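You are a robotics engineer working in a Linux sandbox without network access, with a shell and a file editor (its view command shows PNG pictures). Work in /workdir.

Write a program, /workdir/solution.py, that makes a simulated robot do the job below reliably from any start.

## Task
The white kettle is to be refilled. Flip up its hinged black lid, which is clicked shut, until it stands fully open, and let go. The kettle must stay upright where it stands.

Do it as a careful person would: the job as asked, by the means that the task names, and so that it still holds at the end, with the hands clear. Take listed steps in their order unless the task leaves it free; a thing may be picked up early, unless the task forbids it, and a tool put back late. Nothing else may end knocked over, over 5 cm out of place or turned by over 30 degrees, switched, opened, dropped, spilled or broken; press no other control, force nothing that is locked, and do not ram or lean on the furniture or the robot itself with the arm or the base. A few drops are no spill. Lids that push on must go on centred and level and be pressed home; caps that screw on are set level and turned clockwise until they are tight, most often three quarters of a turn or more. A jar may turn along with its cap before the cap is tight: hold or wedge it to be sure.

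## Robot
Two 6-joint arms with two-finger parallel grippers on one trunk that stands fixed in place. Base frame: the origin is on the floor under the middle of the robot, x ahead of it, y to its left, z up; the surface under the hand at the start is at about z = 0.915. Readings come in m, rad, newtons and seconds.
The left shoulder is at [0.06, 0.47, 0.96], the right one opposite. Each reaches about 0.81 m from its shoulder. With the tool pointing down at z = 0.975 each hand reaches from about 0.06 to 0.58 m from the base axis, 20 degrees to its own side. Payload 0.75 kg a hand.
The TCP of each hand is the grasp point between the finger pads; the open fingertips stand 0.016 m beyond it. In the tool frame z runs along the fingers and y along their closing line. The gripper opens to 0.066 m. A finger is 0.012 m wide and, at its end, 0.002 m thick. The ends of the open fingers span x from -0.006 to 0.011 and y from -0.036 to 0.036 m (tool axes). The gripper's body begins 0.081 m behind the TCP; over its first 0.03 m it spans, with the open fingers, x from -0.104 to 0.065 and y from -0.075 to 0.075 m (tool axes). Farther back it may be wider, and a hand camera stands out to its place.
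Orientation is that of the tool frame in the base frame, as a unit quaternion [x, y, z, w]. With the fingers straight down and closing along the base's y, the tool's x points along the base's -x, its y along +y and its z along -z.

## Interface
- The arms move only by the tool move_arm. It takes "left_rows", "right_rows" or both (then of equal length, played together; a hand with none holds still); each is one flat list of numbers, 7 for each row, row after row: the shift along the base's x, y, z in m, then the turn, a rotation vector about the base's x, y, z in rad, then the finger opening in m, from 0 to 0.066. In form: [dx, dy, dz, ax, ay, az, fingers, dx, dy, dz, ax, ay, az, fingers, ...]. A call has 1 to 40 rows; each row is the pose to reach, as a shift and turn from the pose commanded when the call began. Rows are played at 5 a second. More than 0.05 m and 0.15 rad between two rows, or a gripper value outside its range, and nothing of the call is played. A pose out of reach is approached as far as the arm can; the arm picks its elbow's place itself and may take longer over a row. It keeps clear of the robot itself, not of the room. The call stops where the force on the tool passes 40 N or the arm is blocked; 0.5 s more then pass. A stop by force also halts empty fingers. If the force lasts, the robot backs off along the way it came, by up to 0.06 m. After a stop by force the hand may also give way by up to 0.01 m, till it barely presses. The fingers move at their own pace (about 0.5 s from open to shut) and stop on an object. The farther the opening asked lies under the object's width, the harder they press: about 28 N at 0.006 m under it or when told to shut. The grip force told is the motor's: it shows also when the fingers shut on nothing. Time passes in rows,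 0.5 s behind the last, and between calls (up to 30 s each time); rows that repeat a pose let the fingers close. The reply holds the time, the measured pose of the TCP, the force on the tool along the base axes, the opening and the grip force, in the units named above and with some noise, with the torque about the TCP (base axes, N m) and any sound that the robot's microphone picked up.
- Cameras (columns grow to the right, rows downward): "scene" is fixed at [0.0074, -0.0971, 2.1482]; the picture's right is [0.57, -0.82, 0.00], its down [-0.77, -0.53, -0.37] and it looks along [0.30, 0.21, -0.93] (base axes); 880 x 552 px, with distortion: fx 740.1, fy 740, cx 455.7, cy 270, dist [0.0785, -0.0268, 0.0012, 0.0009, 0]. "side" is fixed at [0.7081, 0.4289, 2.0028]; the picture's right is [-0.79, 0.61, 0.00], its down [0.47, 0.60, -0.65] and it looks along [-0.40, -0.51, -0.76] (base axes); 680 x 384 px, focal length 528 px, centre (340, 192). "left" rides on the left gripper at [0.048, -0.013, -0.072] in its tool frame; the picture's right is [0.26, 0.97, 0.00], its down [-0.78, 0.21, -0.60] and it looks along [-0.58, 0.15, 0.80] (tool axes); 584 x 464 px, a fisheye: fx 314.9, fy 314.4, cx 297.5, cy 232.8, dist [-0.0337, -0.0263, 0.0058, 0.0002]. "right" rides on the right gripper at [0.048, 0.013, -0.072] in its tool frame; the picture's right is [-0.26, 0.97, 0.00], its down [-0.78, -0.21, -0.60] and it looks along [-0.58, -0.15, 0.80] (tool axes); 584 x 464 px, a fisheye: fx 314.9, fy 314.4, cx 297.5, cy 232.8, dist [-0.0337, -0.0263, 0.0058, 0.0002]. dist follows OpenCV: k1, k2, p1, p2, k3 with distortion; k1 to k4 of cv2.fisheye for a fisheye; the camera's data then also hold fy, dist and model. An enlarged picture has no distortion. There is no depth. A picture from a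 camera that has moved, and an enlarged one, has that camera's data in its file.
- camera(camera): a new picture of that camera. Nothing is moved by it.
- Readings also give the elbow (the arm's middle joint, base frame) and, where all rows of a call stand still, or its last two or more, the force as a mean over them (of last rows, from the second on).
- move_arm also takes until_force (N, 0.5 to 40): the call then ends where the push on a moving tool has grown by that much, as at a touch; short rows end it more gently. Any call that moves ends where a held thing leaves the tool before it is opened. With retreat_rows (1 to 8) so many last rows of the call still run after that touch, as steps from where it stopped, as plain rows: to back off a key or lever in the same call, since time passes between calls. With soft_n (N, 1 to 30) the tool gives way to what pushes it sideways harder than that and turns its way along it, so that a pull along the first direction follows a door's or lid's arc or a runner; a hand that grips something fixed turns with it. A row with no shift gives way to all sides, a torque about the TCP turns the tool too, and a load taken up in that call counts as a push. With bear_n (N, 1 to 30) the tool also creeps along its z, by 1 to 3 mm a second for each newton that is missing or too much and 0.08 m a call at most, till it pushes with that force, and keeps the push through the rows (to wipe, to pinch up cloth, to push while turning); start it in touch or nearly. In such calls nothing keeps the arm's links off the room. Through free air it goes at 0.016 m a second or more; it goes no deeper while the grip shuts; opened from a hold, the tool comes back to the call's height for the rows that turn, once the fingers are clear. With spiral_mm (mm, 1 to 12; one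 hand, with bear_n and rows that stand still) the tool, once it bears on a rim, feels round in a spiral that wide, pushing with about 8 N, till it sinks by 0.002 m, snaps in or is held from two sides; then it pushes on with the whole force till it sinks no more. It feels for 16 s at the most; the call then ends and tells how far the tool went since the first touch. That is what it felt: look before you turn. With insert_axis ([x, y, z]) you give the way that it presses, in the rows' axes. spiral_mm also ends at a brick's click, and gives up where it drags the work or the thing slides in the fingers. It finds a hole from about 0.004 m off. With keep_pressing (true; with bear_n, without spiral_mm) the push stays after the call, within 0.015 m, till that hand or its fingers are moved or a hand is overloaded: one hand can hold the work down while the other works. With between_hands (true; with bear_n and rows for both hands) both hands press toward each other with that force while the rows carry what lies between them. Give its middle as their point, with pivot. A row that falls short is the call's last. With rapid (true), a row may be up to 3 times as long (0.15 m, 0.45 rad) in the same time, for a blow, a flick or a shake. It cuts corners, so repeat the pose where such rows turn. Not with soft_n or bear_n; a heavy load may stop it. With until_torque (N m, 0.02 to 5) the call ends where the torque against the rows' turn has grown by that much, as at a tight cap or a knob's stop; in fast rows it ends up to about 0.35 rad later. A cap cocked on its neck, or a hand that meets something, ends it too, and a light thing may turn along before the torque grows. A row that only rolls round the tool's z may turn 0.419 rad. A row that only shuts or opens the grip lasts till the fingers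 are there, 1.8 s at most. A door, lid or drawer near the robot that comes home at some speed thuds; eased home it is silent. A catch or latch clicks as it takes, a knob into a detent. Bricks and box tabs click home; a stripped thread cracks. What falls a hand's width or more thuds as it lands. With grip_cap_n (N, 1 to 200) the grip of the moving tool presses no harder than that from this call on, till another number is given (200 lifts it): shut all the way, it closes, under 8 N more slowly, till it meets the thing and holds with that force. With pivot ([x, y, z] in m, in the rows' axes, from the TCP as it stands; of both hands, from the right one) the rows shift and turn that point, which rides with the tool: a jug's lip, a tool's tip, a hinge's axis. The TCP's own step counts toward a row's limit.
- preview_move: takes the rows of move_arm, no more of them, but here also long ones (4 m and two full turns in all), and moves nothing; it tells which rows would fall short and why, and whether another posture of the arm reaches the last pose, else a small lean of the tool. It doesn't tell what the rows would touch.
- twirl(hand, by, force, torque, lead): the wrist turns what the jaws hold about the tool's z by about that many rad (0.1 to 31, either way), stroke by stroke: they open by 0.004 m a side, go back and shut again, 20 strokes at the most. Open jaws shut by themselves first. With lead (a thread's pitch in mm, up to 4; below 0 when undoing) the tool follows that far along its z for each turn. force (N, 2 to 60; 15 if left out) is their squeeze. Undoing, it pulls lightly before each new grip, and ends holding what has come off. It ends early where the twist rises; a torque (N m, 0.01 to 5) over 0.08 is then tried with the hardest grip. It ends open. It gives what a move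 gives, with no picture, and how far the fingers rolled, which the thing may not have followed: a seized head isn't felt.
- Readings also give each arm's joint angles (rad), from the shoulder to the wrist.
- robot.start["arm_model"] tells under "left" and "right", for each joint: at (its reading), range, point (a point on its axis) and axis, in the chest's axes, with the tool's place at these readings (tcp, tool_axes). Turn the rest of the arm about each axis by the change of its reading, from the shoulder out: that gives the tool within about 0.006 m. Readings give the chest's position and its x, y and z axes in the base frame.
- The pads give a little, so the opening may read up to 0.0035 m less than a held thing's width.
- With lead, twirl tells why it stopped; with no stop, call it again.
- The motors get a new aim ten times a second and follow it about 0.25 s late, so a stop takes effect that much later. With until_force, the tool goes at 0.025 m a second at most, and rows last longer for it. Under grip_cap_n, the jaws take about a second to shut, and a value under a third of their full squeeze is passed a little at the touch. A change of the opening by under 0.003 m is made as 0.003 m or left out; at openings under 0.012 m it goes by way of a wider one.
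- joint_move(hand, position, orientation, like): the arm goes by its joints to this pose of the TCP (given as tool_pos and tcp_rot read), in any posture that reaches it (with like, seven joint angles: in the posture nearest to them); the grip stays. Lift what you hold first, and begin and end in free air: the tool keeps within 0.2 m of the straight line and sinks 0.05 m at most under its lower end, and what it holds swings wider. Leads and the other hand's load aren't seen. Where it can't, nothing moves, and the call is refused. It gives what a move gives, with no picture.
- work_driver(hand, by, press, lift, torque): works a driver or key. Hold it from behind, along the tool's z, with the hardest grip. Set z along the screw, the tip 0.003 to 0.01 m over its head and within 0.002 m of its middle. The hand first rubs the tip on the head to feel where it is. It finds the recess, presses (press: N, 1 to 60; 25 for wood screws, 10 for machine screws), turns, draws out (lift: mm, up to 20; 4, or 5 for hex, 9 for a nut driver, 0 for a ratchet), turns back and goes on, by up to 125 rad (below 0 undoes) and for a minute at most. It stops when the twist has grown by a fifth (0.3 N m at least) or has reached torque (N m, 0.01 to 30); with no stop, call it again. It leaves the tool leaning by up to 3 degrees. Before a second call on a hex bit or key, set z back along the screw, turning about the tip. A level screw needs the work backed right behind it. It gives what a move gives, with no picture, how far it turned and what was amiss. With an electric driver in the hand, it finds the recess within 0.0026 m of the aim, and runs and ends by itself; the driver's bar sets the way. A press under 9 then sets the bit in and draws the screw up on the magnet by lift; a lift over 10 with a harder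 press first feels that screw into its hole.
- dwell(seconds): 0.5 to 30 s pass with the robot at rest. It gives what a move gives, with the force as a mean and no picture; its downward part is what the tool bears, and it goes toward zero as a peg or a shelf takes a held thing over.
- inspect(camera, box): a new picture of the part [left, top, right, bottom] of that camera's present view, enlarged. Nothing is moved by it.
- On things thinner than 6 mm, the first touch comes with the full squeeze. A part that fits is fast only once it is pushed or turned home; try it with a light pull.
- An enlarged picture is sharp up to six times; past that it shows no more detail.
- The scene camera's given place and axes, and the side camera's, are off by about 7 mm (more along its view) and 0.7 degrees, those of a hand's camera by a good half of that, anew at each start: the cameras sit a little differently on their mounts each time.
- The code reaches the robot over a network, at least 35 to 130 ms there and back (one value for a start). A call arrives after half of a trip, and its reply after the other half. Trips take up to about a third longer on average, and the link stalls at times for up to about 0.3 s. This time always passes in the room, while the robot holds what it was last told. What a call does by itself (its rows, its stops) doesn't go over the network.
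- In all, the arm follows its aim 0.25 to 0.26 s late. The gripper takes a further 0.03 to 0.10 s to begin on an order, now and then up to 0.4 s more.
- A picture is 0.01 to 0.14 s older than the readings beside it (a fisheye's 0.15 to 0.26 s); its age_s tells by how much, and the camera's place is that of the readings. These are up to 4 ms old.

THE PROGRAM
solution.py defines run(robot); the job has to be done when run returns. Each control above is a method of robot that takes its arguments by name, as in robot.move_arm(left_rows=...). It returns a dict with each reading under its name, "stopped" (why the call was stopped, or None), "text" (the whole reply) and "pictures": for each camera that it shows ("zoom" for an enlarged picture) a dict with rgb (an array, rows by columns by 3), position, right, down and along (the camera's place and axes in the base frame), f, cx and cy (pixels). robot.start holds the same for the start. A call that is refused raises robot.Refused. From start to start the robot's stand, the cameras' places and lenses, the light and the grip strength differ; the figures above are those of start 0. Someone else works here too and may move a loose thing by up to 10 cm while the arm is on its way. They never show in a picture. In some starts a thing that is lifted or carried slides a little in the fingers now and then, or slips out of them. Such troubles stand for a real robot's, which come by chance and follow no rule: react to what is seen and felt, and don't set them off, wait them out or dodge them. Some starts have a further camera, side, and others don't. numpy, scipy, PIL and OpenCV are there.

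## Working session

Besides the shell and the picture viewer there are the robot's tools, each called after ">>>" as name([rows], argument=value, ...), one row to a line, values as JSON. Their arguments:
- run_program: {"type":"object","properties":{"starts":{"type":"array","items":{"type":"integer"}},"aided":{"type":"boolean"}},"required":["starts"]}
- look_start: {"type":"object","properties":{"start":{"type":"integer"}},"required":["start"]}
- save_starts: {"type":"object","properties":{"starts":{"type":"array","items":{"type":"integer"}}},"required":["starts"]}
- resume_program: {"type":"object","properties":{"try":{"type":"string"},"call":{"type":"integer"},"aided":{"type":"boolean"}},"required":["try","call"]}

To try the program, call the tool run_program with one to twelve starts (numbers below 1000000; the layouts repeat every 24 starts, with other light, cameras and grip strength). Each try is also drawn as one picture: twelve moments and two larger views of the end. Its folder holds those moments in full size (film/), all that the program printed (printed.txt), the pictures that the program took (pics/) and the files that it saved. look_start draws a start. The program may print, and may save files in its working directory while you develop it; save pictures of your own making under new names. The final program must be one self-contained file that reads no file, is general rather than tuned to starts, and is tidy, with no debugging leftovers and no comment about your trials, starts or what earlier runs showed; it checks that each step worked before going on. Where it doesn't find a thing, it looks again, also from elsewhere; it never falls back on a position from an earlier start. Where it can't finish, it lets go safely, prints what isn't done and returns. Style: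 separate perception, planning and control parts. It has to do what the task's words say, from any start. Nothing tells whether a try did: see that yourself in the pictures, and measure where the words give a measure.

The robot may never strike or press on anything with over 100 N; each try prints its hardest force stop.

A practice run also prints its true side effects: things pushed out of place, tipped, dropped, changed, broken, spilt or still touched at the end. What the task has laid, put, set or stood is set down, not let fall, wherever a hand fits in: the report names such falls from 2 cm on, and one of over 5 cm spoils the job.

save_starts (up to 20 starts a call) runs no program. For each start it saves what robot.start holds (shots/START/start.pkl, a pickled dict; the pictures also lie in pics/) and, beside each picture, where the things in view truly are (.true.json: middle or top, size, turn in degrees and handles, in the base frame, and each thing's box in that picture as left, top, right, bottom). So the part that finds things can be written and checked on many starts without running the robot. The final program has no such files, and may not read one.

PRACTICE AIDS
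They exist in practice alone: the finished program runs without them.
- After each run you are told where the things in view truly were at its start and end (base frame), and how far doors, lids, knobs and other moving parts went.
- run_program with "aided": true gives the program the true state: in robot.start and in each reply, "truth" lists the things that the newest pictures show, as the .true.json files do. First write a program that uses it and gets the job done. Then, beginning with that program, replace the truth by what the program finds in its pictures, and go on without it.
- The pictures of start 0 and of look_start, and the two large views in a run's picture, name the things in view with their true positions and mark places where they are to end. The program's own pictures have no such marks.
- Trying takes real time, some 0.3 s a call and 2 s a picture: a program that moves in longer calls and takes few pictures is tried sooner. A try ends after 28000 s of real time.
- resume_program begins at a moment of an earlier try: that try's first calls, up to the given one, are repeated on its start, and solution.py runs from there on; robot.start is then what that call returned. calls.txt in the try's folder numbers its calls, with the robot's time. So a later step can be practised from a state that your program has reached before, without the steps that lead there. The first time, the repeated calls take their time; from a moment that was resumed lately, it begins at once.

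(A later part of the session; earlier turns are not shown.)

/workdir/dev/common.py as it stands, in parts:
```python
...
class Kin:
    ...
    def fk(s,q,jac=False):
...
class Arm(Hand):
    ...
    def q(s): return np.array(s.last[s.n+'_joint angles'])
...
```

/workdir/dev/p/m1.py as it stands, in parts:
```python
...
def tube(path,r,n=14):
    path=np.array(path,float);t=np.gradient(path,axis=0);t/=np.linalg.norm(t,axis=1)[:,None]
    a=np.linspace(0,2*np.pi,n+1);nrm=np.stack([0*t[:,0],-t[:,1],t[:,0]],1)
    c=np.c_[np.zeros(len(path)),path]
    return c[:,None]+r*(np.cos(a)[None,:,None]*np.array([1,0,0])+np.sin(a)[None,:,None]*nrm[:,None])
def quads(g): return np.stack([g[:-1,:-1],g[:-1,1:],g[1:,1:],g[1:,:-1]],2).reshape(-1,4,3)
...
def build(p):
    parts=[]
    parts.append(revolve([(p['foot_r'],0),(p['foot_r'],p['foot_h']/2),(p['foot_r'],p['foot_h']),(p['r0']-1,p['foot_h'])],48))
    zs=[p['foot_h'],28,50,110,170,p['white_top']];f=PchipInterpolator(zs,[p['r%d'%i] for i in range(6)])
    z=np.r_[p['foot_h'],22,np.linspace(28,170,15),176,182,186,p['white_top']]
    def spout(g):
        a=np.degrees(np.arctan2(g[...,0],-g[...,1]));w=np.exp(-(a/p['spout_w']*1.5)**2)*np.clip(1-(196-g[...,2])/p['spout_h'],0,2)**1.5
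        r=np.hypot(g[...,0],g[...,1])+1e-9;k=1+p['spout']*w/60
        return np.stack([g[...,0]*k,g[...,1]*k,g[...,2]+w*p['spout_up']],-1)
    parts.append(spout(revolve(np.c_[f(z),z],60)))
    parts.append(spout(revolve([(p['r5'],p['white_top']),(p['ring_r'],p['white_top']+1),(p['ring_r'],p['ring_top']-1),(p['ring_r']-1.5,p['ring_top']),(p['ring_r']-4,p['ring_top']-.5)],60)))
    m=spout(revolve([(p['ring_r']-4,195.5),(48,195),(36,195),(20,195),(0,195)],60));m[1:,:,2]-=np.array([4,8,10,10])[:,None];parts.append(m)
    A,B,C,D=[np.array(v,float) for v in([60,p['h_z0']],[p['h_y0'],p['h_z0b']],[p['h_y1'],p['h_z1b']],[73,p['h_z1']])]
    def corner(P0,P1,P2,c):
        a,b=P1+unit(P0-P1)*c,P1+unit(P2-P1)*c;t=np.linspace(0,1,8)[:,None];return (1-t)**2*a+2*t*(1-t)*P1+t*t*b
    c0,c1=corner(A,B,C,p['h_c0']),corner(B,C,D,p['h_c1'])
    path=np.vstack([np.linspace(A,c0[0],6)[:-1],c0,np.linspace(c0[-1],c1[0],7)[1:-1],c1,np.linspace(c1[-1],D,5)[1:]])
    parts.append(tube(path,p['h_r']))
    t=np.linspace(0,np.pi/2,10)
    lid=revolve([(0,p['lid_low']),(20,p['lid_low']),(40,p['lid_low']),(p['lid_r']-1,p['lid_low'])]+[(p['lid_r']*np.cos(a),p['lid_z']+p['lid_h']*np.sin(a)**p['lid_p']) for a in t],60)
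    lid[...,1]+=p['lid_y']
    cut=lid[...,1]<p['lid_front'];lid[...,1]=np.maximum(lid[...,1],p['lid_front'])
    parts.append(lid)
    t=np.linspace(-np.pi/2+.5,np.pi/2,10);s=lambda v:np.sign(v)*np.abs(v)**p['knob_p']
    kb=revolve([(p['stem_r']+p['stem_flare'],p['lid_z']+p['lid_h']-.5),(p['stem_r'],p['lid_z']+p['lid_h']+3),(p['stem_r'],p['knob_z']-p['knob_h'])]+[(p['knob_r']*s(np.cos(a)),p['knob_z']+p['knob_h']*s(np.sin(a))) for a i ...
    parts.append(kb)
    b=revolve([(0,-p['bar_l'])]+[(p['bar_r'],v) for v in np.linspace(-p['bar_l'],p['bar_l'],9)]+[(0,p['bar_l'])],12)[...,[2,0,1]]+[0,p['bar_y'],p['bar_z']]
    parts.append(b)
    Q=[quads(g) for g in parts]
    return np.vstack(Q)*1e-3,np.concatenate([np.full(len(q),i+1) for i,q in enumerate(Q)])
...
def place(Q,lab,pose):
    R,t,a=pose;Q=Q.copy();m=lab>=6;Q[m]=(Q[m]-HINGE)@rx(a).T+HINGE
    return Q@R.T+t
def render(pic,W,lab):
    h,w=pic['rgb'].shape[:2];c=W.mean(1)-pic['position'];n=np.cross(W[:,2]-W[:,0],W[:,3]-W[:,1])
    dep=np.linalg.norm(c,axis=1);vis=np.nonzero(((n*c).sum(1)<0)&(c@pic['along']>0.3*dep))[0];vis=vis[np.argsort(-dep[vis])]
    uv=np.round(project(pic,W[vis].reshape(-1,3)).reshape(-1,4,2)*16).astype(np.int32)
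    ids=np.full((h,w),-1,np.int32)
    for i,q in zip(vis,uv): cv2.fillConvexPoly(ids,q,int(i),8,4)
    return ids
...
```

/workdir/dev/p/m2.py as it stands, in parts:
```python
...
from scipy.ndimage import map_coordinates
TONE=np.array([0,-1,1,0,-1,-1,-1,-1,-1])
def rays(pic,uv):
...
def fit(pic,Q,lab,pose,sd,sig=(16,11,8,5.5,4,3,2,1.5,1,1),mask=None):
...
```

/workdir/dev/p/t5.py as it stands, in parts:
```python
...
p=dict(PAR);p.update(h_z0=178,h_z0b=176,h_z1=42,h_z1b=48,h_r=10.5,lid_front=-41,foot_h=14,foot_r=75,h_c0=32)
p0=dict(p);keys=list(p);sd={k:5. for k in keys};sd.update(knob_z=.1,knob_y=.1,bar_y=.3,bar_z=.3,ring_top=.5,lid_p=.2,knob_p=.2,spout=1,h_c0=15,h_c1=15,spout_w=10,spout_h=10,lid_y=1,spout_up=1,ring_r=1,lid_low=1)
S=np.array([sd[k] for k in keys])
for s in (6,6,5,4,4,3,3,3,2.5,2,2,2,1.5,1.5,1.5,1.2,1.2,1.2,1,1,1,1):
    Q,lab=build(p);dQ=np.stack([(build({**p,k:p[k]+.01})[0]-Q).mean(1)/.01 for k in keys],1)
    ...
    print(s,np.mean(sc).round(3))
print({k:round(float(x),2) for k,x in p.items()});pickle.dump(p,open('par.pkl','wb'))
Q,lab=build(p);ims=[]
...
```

View /workdir/dev/v.png

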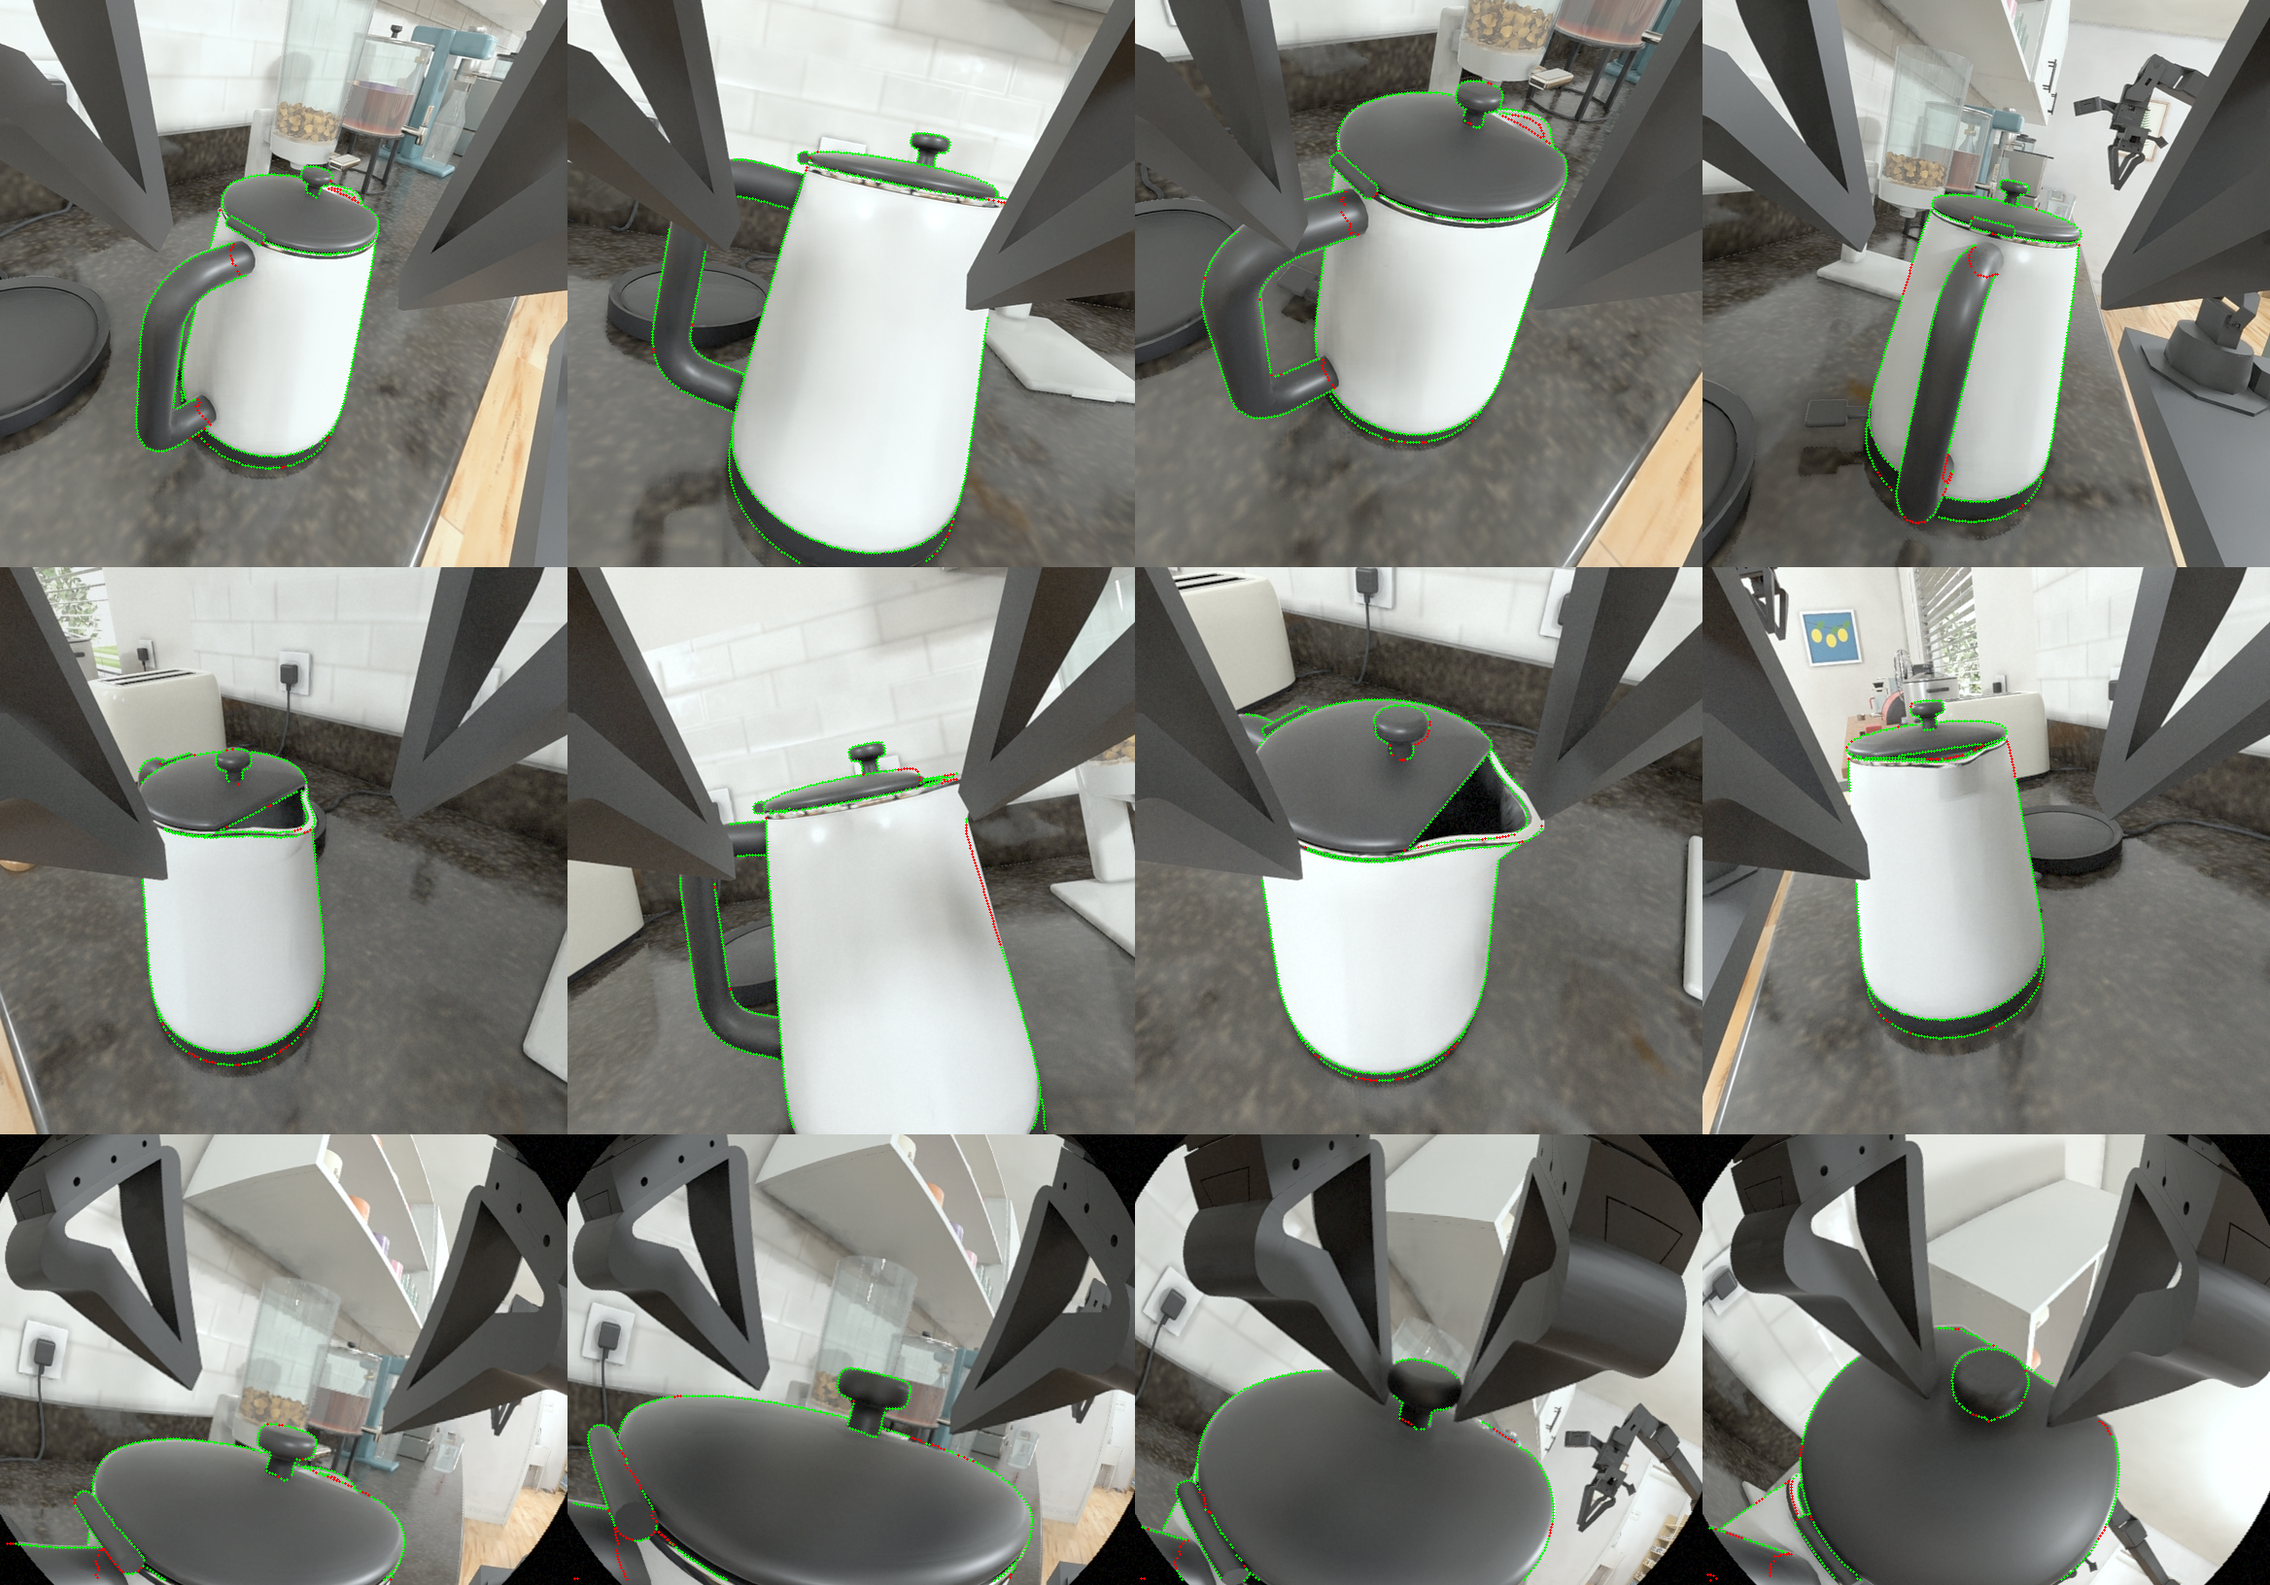

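```bash
cd /workdir/dev/p && cat > t6.py <<'EOF'
from m2 import *
V=pickle.load(open('views1.pkl','rb'));p=pickle.load(open('par.pkl','rb'));Q,lab=build(p)
col=np.array([[0,0,0],[60,60,60],[255,255,255],[255,200,0],[90,0,0],[0,160,0],[0,0,255],[255,0,255],[0,255,255]],np.uint8)
rows=[]
for i,box in ((2,(130,340,470,510)),(6,(130,270,470,470)),(1,(110,340,450,460))):
    pic,mask,pose=V[i]
    pose,o=fit(pic,Q,lab,pose,[.01]*3+[.05]*3+[1e-4],sig=(8,6,4,3,2,1.5,1.2,1.2),mask=mask)
    ids=render(pic,place(Q,lab,pose),lab);L=col[np.where(ids>=0,lab[ids],0)];x0,y0,x1,y1=box
    a=(255*(pic['rgb']/255.)**0.7).astype(np.uint8)
    rows.append(np.hstack([cv2.resize(v[y0:y1,x0:x1][::-1,::-1],None,fx=3,fy=3,interpolation=cv2.INTER_CUBIC) for v in(a,(a*.6+L*.4).astype(np.uint8))]))
cv2.imwrite('/workdir/dev/v.png',np.vstack(rows)[...,::-1])
EOF
python3 t6.py
```

```text
(no output)
```

View /workdir/dev/v.png

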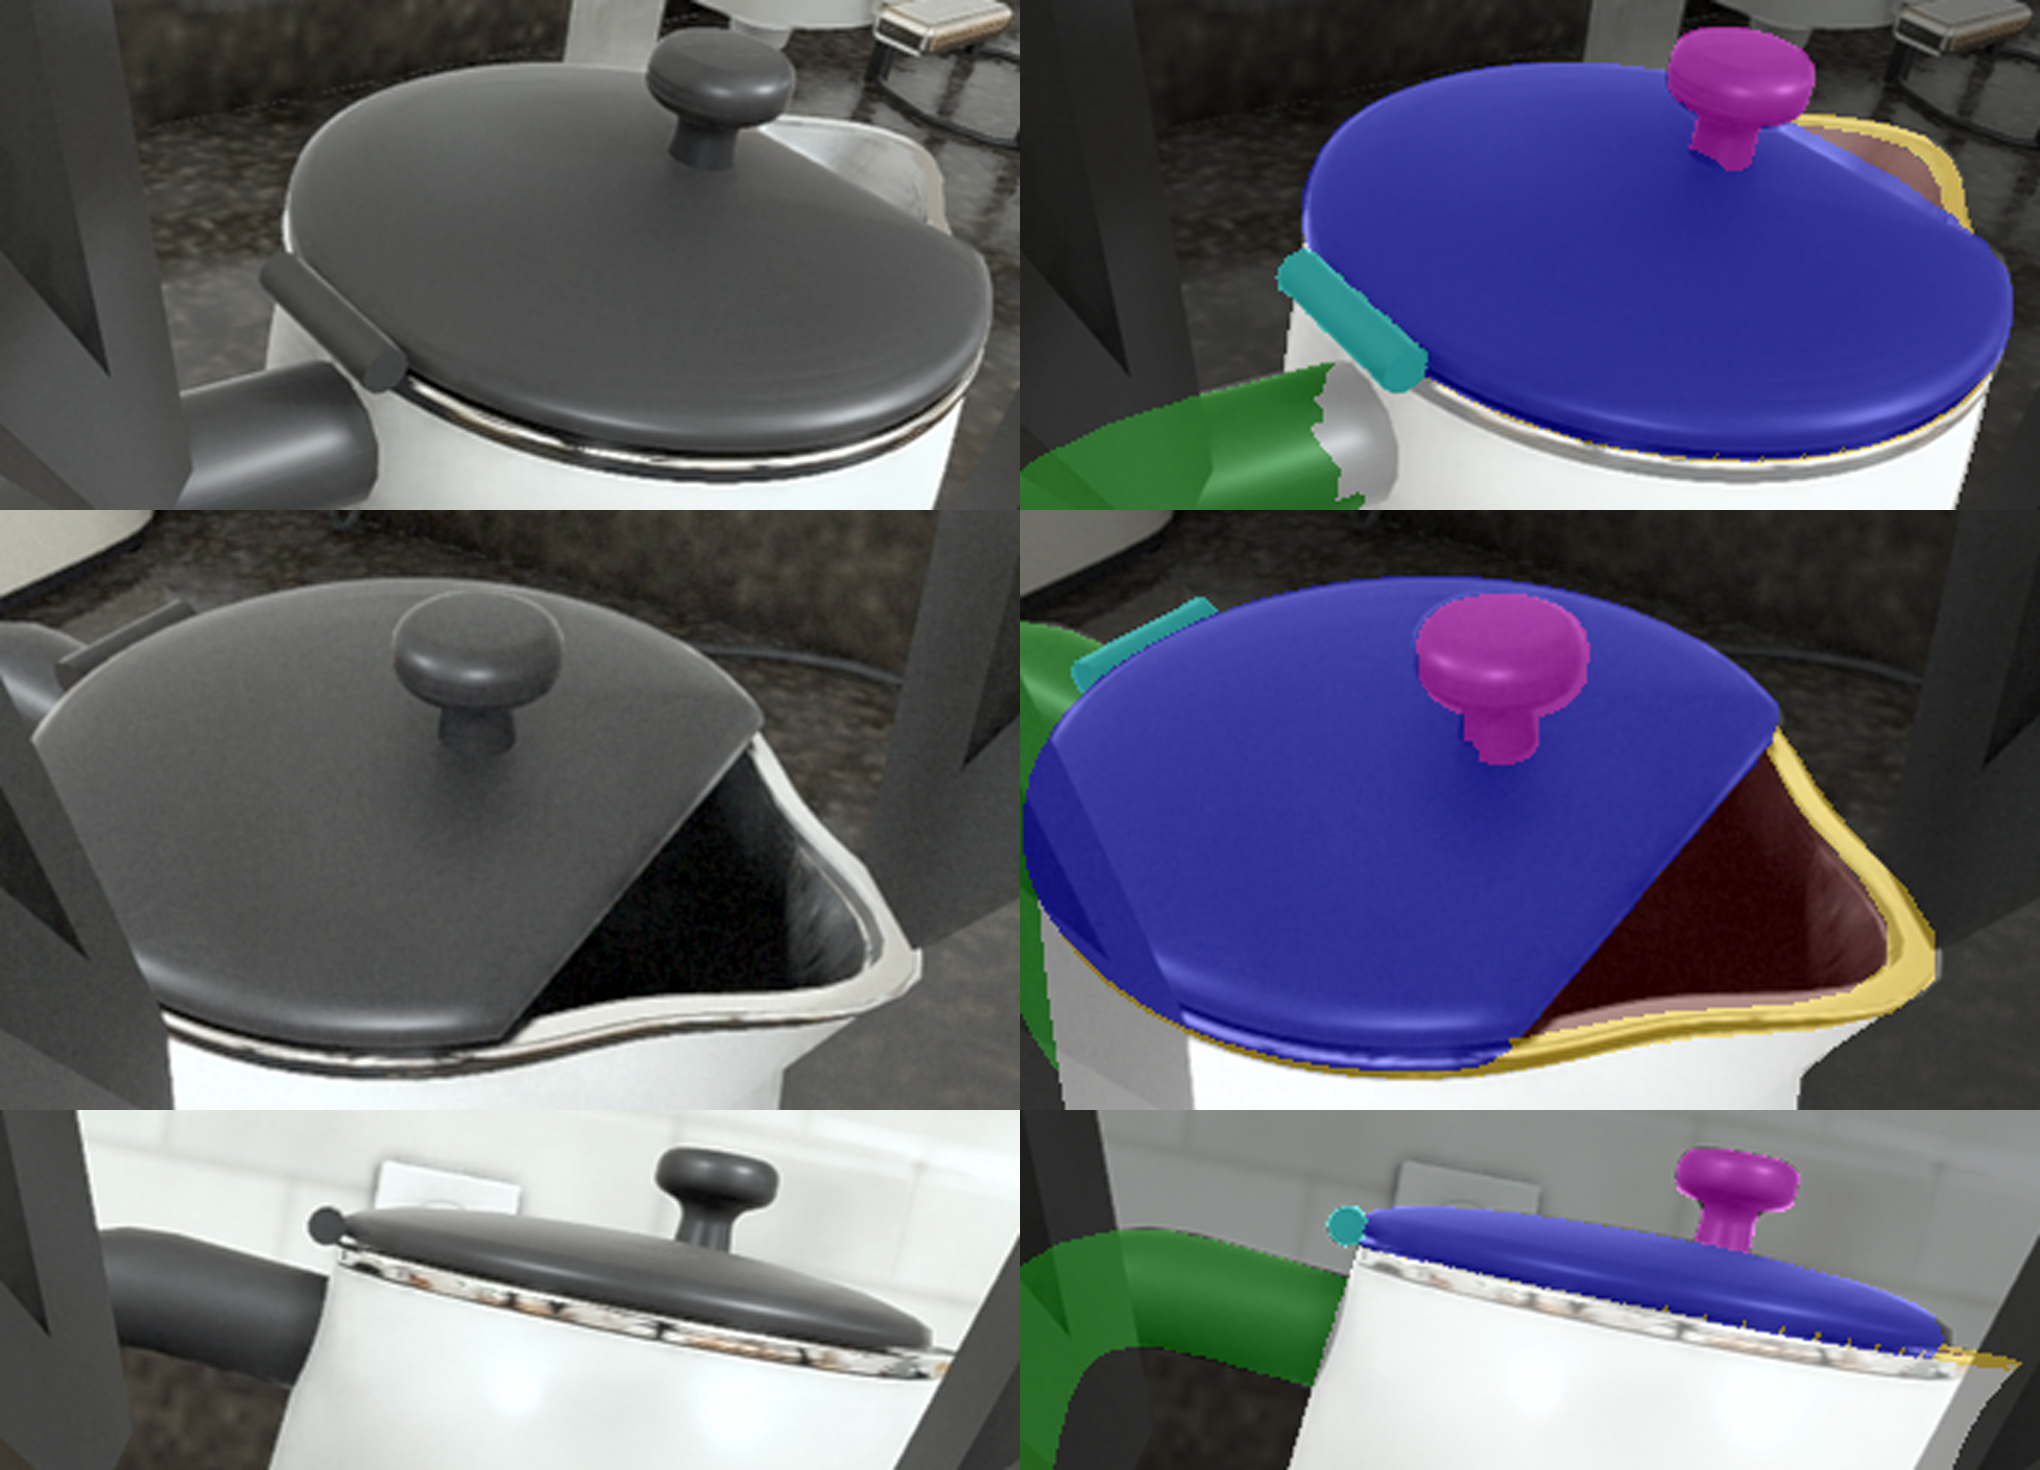

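```bash
cd /workdir/dev/p && python3 - <<'EOF'
s=open('m1.py').read()
s=s.replace("(np.cos(a)[None,:,None]*np.array([1,0,0])+","(-np.cos(a)[None,:,None]*np.array([1,0,0])+")
s=s.replace("""    lid[...,1]+=p['lid_y']
    cut=lid[...,1]<p['lid_front'];lid[...,1]=np.maximum(lid[...,1],p['lid_front'])
""","""    front=-lid[4,:,1]/-p['lid_front'];lid[...,:2]/=np.maximum(front,1)[None,:,None]
    lid[...,1]+=p['lid_y']
""")
open('m1.py','w').write(s)
s=open('m2.py').read()
s=s.replace("TONE=np.array([0,-1,1,0,","TONE=np.array([0,-1,1,.5,")
open('m2.py','w').write(s)
s=open('t5.py').read()
s=s.replace("p0=dict(p);","p=pickle.load(open('par.pkl','rb'));p.update(white_top=191.3,ring_top=196,ring_r=59.5,r5=59.3,lid_low=197,lid_z=199,lid_y=0,knob_z=222,knob_y=-13,bar_y=62,bar_z=199,spout_up=0,stem_flare=.5);p0=dict(p);")
s=s.replace("lid_low=1)","lid_low=.3,white_top=.1)").replace("ring_top=.5","ring_top=.1").replace("lid_y=1","lid_y=.05").replace("spout_up=1","spout_up=.05")
s=s.replace("for s in (6,6,5,4,4,3,3,3,2.5,","for i,v in enumerate(V): v[2]=fit(v[0],*build(p),v[2],[.01]*3+[.05]*3+[1e-4],sig=(8,6,4,3,2,2),mask=v[1])[0]\nfor s in (2.5,")
s=s.replace("open('par.pkl','wb')","open('par2.pkl','wb')")
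open('t5.py','w').write(s)
EOF
python3 t5.py | tail -3; sed -i 's/par.pkl/par2.pkl/' t6.py; python3 t6.py
```

```text
1 0.673
1 0.673
{'foot_r': 78.45, 'foot_h': 16.26, 'r0': 78.62, 'r1': 78.21, 'r2': 76.22, 'r3': 69.57, 'r4': 62.85, 'r5': 59.3, 'white_top': 191.56, 'ring_r': 60.05, 'ring_top': 196.07, 'spout': 22.04, 'spout_w': 25.5, 'spout_h': 44.99, 'spout_up': 0.01, 'lid_r': 60.07, 'lid_z': 196.26, 'lid_h': 11.81, 'lid_p': 0.6, 'lid_front': -42.94, 'lid_low': 197.0, 'lid_y': 0.03, 'knob_r': 11.72, 'knob_z': 221.86, 'knob_h': 4.75, 'knob_y': -13.03, 'knob_p': 0.45, 'stem_r': 5.22, 'stem_flare': 0.2, 'bar_r': 3.61, 'bar_l': 14.18, 'bar_y': 62.03, 'bar_z': 198.77, 'h_r': 11.37, 'h_y0': 121.88, 'h_y1': 127.78, 'h_z0': 176.89, 'h_z0b': 182.99, 'h_z1': 35.39, 'h_z1b': 49.57, 'h_c0': 33.94, 'h_c1': 29.32}
```

View /workdir/dev/v.png

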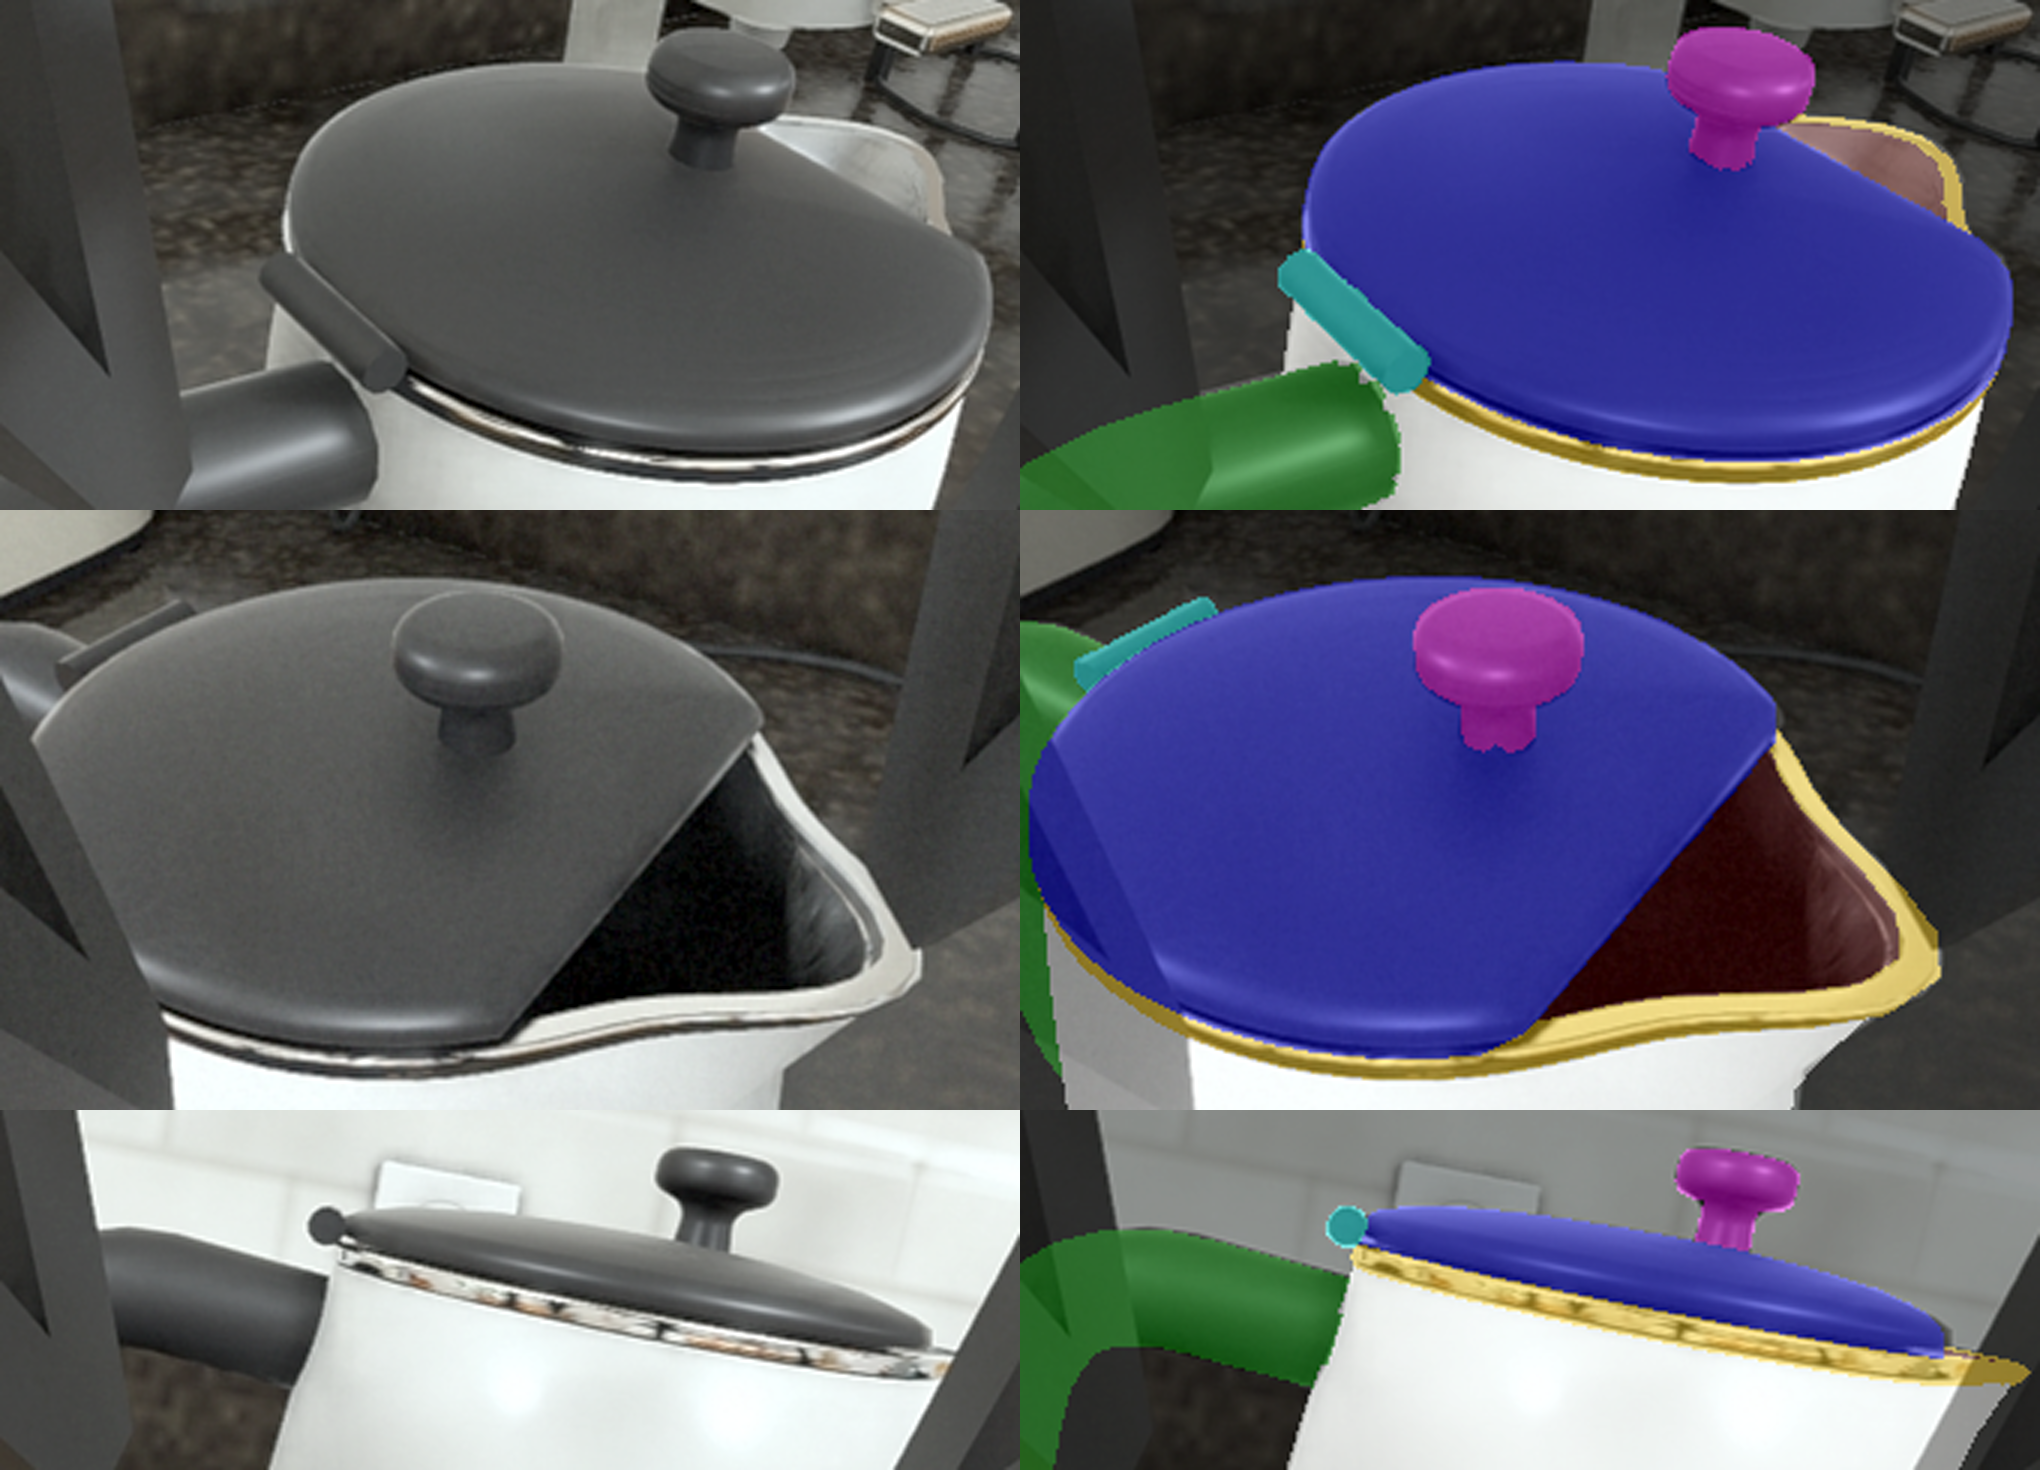

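```bash
cd /workdir/dev && cat > an2.py <<'EOF'
from common import *
import sys
np.set_printoptions(suppress=True,linewidth=200,precision=3)
st=pickle.load(open('../shots/3/start.pkl','rb'));print(st['arm_model']['left'])
for f in sys.argv[1:]:
    st,LOG=pickle.load(open(f,'rb'));print(f);q0=None
    for e in LOG[:22]:
        h=e['hand'];K=Kin(st,h);r=e['r'];q=np.array(r[h+'_joint angles']);p,R,J=K.fk(q,True)
        tau=J.T@np.r_[r[h+'_force'],r[h+'_moment']];sh=np.array([.06,.47 if h=='left' else -.47,.96])
        dq=(q-q0)[K.idx] if q0 is not None else 0*tau;q0=q
        print(h[0],'d %.3f F %4.1f'%(np.linalg.norm(p-.2*R[:,2]-sh),np.linalg.norm(r[h+'_force'])),'el %.2f'%q[3],'tau',tau.round(1),'dq',(dq*1e3).round(0).astype(int),(r['stopped'] or '')[:20])
EOF
python3 an2.py ../runs/007_start2/log.pkl ../runs/006_start4/log.pkl
```

```text
{'at': [-0.0014, -0.33528, 0.0, 1.58511, 0.00087, 1.89997, -0.00262], 'range': [[-3.05433, 3.05433], [-1.81514, 1.22173], [0.0, 0.0], [0.03491, 3.10669], [-3.05433, 3.05433], [-1.8326, 2.19911], [-3.05433, 3.05433]], 'point': [[0.06, 0.47, -0.048], [0.06, 0.47, 0.0], [0.06, 0.47, 0.0], [0.0175, 0.4699, 0.3029], [0.2073, 0.4702, 0.366], [0.3022, 0.4703, 0.3975], [0.3013, 0.4702, 0.2928]], 'axis': [[0.0, 0.0, -1.0], [-0.0014, 1.0, 0.0], [0.0, 0.0, 0.0], [-0.0014, 1.0, 0.0], [-0.9489, -0.0013, -0.3154], [-0.0011, 1.0, -0.0008], [0.0083, 0.0008, 1.0]], 'slides': [False, False, False, False, False, False, False], 'tcp': [0.3006, 0.4702, 0.1978], 'tool_axes': [[-1.0, 0.0007, 0.0075], [0.0007, 1.0, -0.0008], [-0.0075, -0.0008, -1.0]]}
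../runs/007_start2/log.pkl
l d 0.544 F 19.2 el 1.11 tau [-0.5  1.   4.2 -0.   2.3 -0.1] dq [0 0 0 0 0 0] 
l d 0.524 F 13.1 el 1.25 tau [ 0.5 -0.2  3.  -0.2  2.5 -0.1] dq [  318   300   140   368 -1231  -785] 
l d 0.543 F 19.6 el 1.12 tau [ 0.4  1.4  5.  -0.4  3.6 -0.1] dq [   7  204 -133   18  -70  -23] 
l d 0.547 F 17.7 el 1.08 tau [-0.2  1.1  4.4 -0.2  3.2  0. ] dq [ 12  77 -35 -14 -45  14] 
l d 0.548 F 21.9 el 1.08 tau [ 2.1  1.2  5.  -0.   3.4 -0.1] dq [-4  0 -3  1  9  0] 
l d 0.548 F 13.3 el 1.08 tau [ 1.2 -2.4  0.9  0.4  1.4  0.1] dq [ 6  3 -2 11  0 -7] 
l d 0.553 F 29.4 el 1.04 tau [2.2 1.5 6.6 0.1 4.7 0.1] dq [  0  14 -39 -14  43  16] 
l d 0.555 F 29.0 el 1.02 tau [2.2 3.  7.4 0.  4.8 0.1] dq [  0  11 -19  -7  14   9] 
l d 0.557 F 32.0 el 1.00 tau [2.6 4.2 8.5 0.1 5.5 0.1] dq [  0   7 -17  -5  18   3] 
l d 0.560 F 19.6 el 0.98 tau [2.  3.5 5.8 0.1 3.6 0.1] dq [ -2   5 -23   0  12   7] 
l d 0.544 F 28.4 el 1.11 tau [-0.8  0.3 -5.5  0.1 -4.  -0.2] dq [ -18  -54  131  122 -124  -73] 
l d 0.542 F 20.1 el 1.12 tau [-0.   1.9 -2.9  0.  -2.9 -0.2] dq [-10  -7  12  61  -3 -30] 
l d 0.541 F 26.0 el 1.13 tau [-0.1  2.2 -3.8  0.4 -3.2 -0. ] dq [-10  -5   9  59   0 -12] 
l d 0.538 F 21.7 el 1.15 tau [-0.6  2.6 -2.7  0.3 -2.9  0.1] dq [-16 -16  21  63 -11 -33] 
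l d 0.535 F 26.8 el 1.17 tau [-0.8  2.1 -4.1  0.5 -3.3  0. ] dq [-16 -14  19  77   0 -47] 
l d 0.533 F 12.6 el 1.19 tau [ 0.3  3.3 -0.2  0.1 -1.2  0. ] dq [-17 -12  18  73  -2 -39] 
l d 0.530 F 22.6 el 1.21 tau [-1.   1.5 -3.6  0.6 -3.   0.1] dq [-18 -13  21  82  -1 -50] 
l d 0.527 F 24.3 el 1.23 tau [-1.1  2.  -3.7  0.6 -3.3  0. ] dq [-17  -8  19  73   8 -56] 
l d 0.523 F 24.0 el 1.25 tau [-1.2  2.4 -3.4  0.5 -3.3 -0. ] dq [-18 -11  22  74   7 -52] 
l d 0.519 F 14.4 el 1.28 tau [-0.3  2.5 -1.3  0.2 -1.8 -0. ] dq [-21 -14  30  87  13 -67] 
l d 0.516 F 21.6 el 1.30 tau [-1.1  2.2 -3.1  0.5 -2.9 -0.1] dq [-14  -3  19  72  12 -56] 
l d 0.512 F 21.3 el 1.32 tau [-1.4  3.  -2.4  0.3 -2.9 -0.1] dq [-19  -7  23  76  21 -57] 
../runs/006_start4/log.pkl
r d 0.541 F 20.2 el 1.13 tau [-0.5  1.2  4.5 -0.1  2.3 -0. ] dq [0 0 0 0 0 0] 
r d 0.579 F 14.3 el 0.79 tau [-0.5  1.4  3.5 -0.   3.2  0. ] dq [ 438  517 -341  -28 -733 -300] 
r d 0.584 F 28.6 el 0.73 tau [ 0.5  3.8  7.1  0.4  5.9 -0. ] dq [-16 152 -64  14 -91  -9] 
r d 0.585 F  5.6 el 0.72 tau [ 0.2 -3.  -2.   0.  -0.5  0.1] dq [ -5  48  -4   0 -56   0] 
r d 0.585 F 10.4 el 0.72 tau [ 0.1 -1.4  0.7  0.1  1.5  0.1] dq [ 0  2  0  0 -1 -3] 
r d 0.589 F 37.8 el 0.67 tau [-0.5  4.6  8.5  0.1  7.  -0. ] dq [ -2  26 -54   2  47  -6] 
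r d 0.591 F 21.8 el 0.63 tau [ 0.  -4.3 -5.5 -0.  -4.   0. ] dq [  0  20 -38   2  26  -3] stopped in row 2 (ri
r d 0.592 F 40.0 el 0.61 tau [-1.4  7.5 10.  -0.   7.6  0. ] dq [  0   6 -18   0  21  -2] 
r d 0.593 F 30.9 el 0.60 tau [ 0.5 -6.8 -8.2  0.  -5.8  0.1] dq [  0   7 -10   0   7   0] stopped in row 2 (ri
r d 0.594 F 38.7 el 0.59 tau [-0.6  7.8  9.8  0.2  7.3  0. ] dq [  2   6 -14  -2  19   0] 
r d 0.595 F 30.9 el 0.57 tau [ 0.8 -7.  -8.1  0.1 -5.7  0. ] dq [  0   8 -18   0  10  -2] stopped in row 2 (ri
r d 0.596 F 38.3 el 0.56 tau [-0.7  7.5  9.5  0.1  7.3  0. ] dq [  0   6 -13   0  16   0] 
r d 0.597 F 31.9 el 0.53 tau [ 1.6 -7.  -8.   0.4 -5.9  0.1] dq [  0  15 -32  -2  21  -3] stopped in row 2 (ri
r d 0.598 F 38.0 el 0.51 tau [-0.9  7.6  9.2  0.1  7.2  0.1] dq [  0   7 -17   0  18   0] 
r d 0.600 F 30.1 el 0.46 tau [ 1.2 -6.3 -7.1  0.3 -5.6  0. ] dq [  0  28 -53   0  36  -4] stopped in row 2 (ri
r d 0.602 F 34.9 el 0.41 tau [-0.9  5.8  7.3 -0.1  6.7  0. ] dq [  0  25 -52   0  39  -3] 
r d 0.605 F 19.6 el 0.30 tau [-0.4  4.2  4.2  0.   3.6  0. ] dq [   0   49 -100    0   59   -5] 
r d 0.605 F 20.3 el 0.28 tau [-0.4  5.4  4.8 -0.   3.7  0. ] dq [  0  12 -26   0  19  -2] 
r d 0.587 F 24.8 el 0.69 tau [0.  5.4 6.8 0.3 4.6 0. ] dq [   0 -201  409   -7 -293   23] stopped in row 9 (ri
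r d 0.589 F 30.7 el 0.67 tau [-0.8  4.7  7.4  0.   5.7 -0. ] dq [  0   2 -20   0  23   0] 
```

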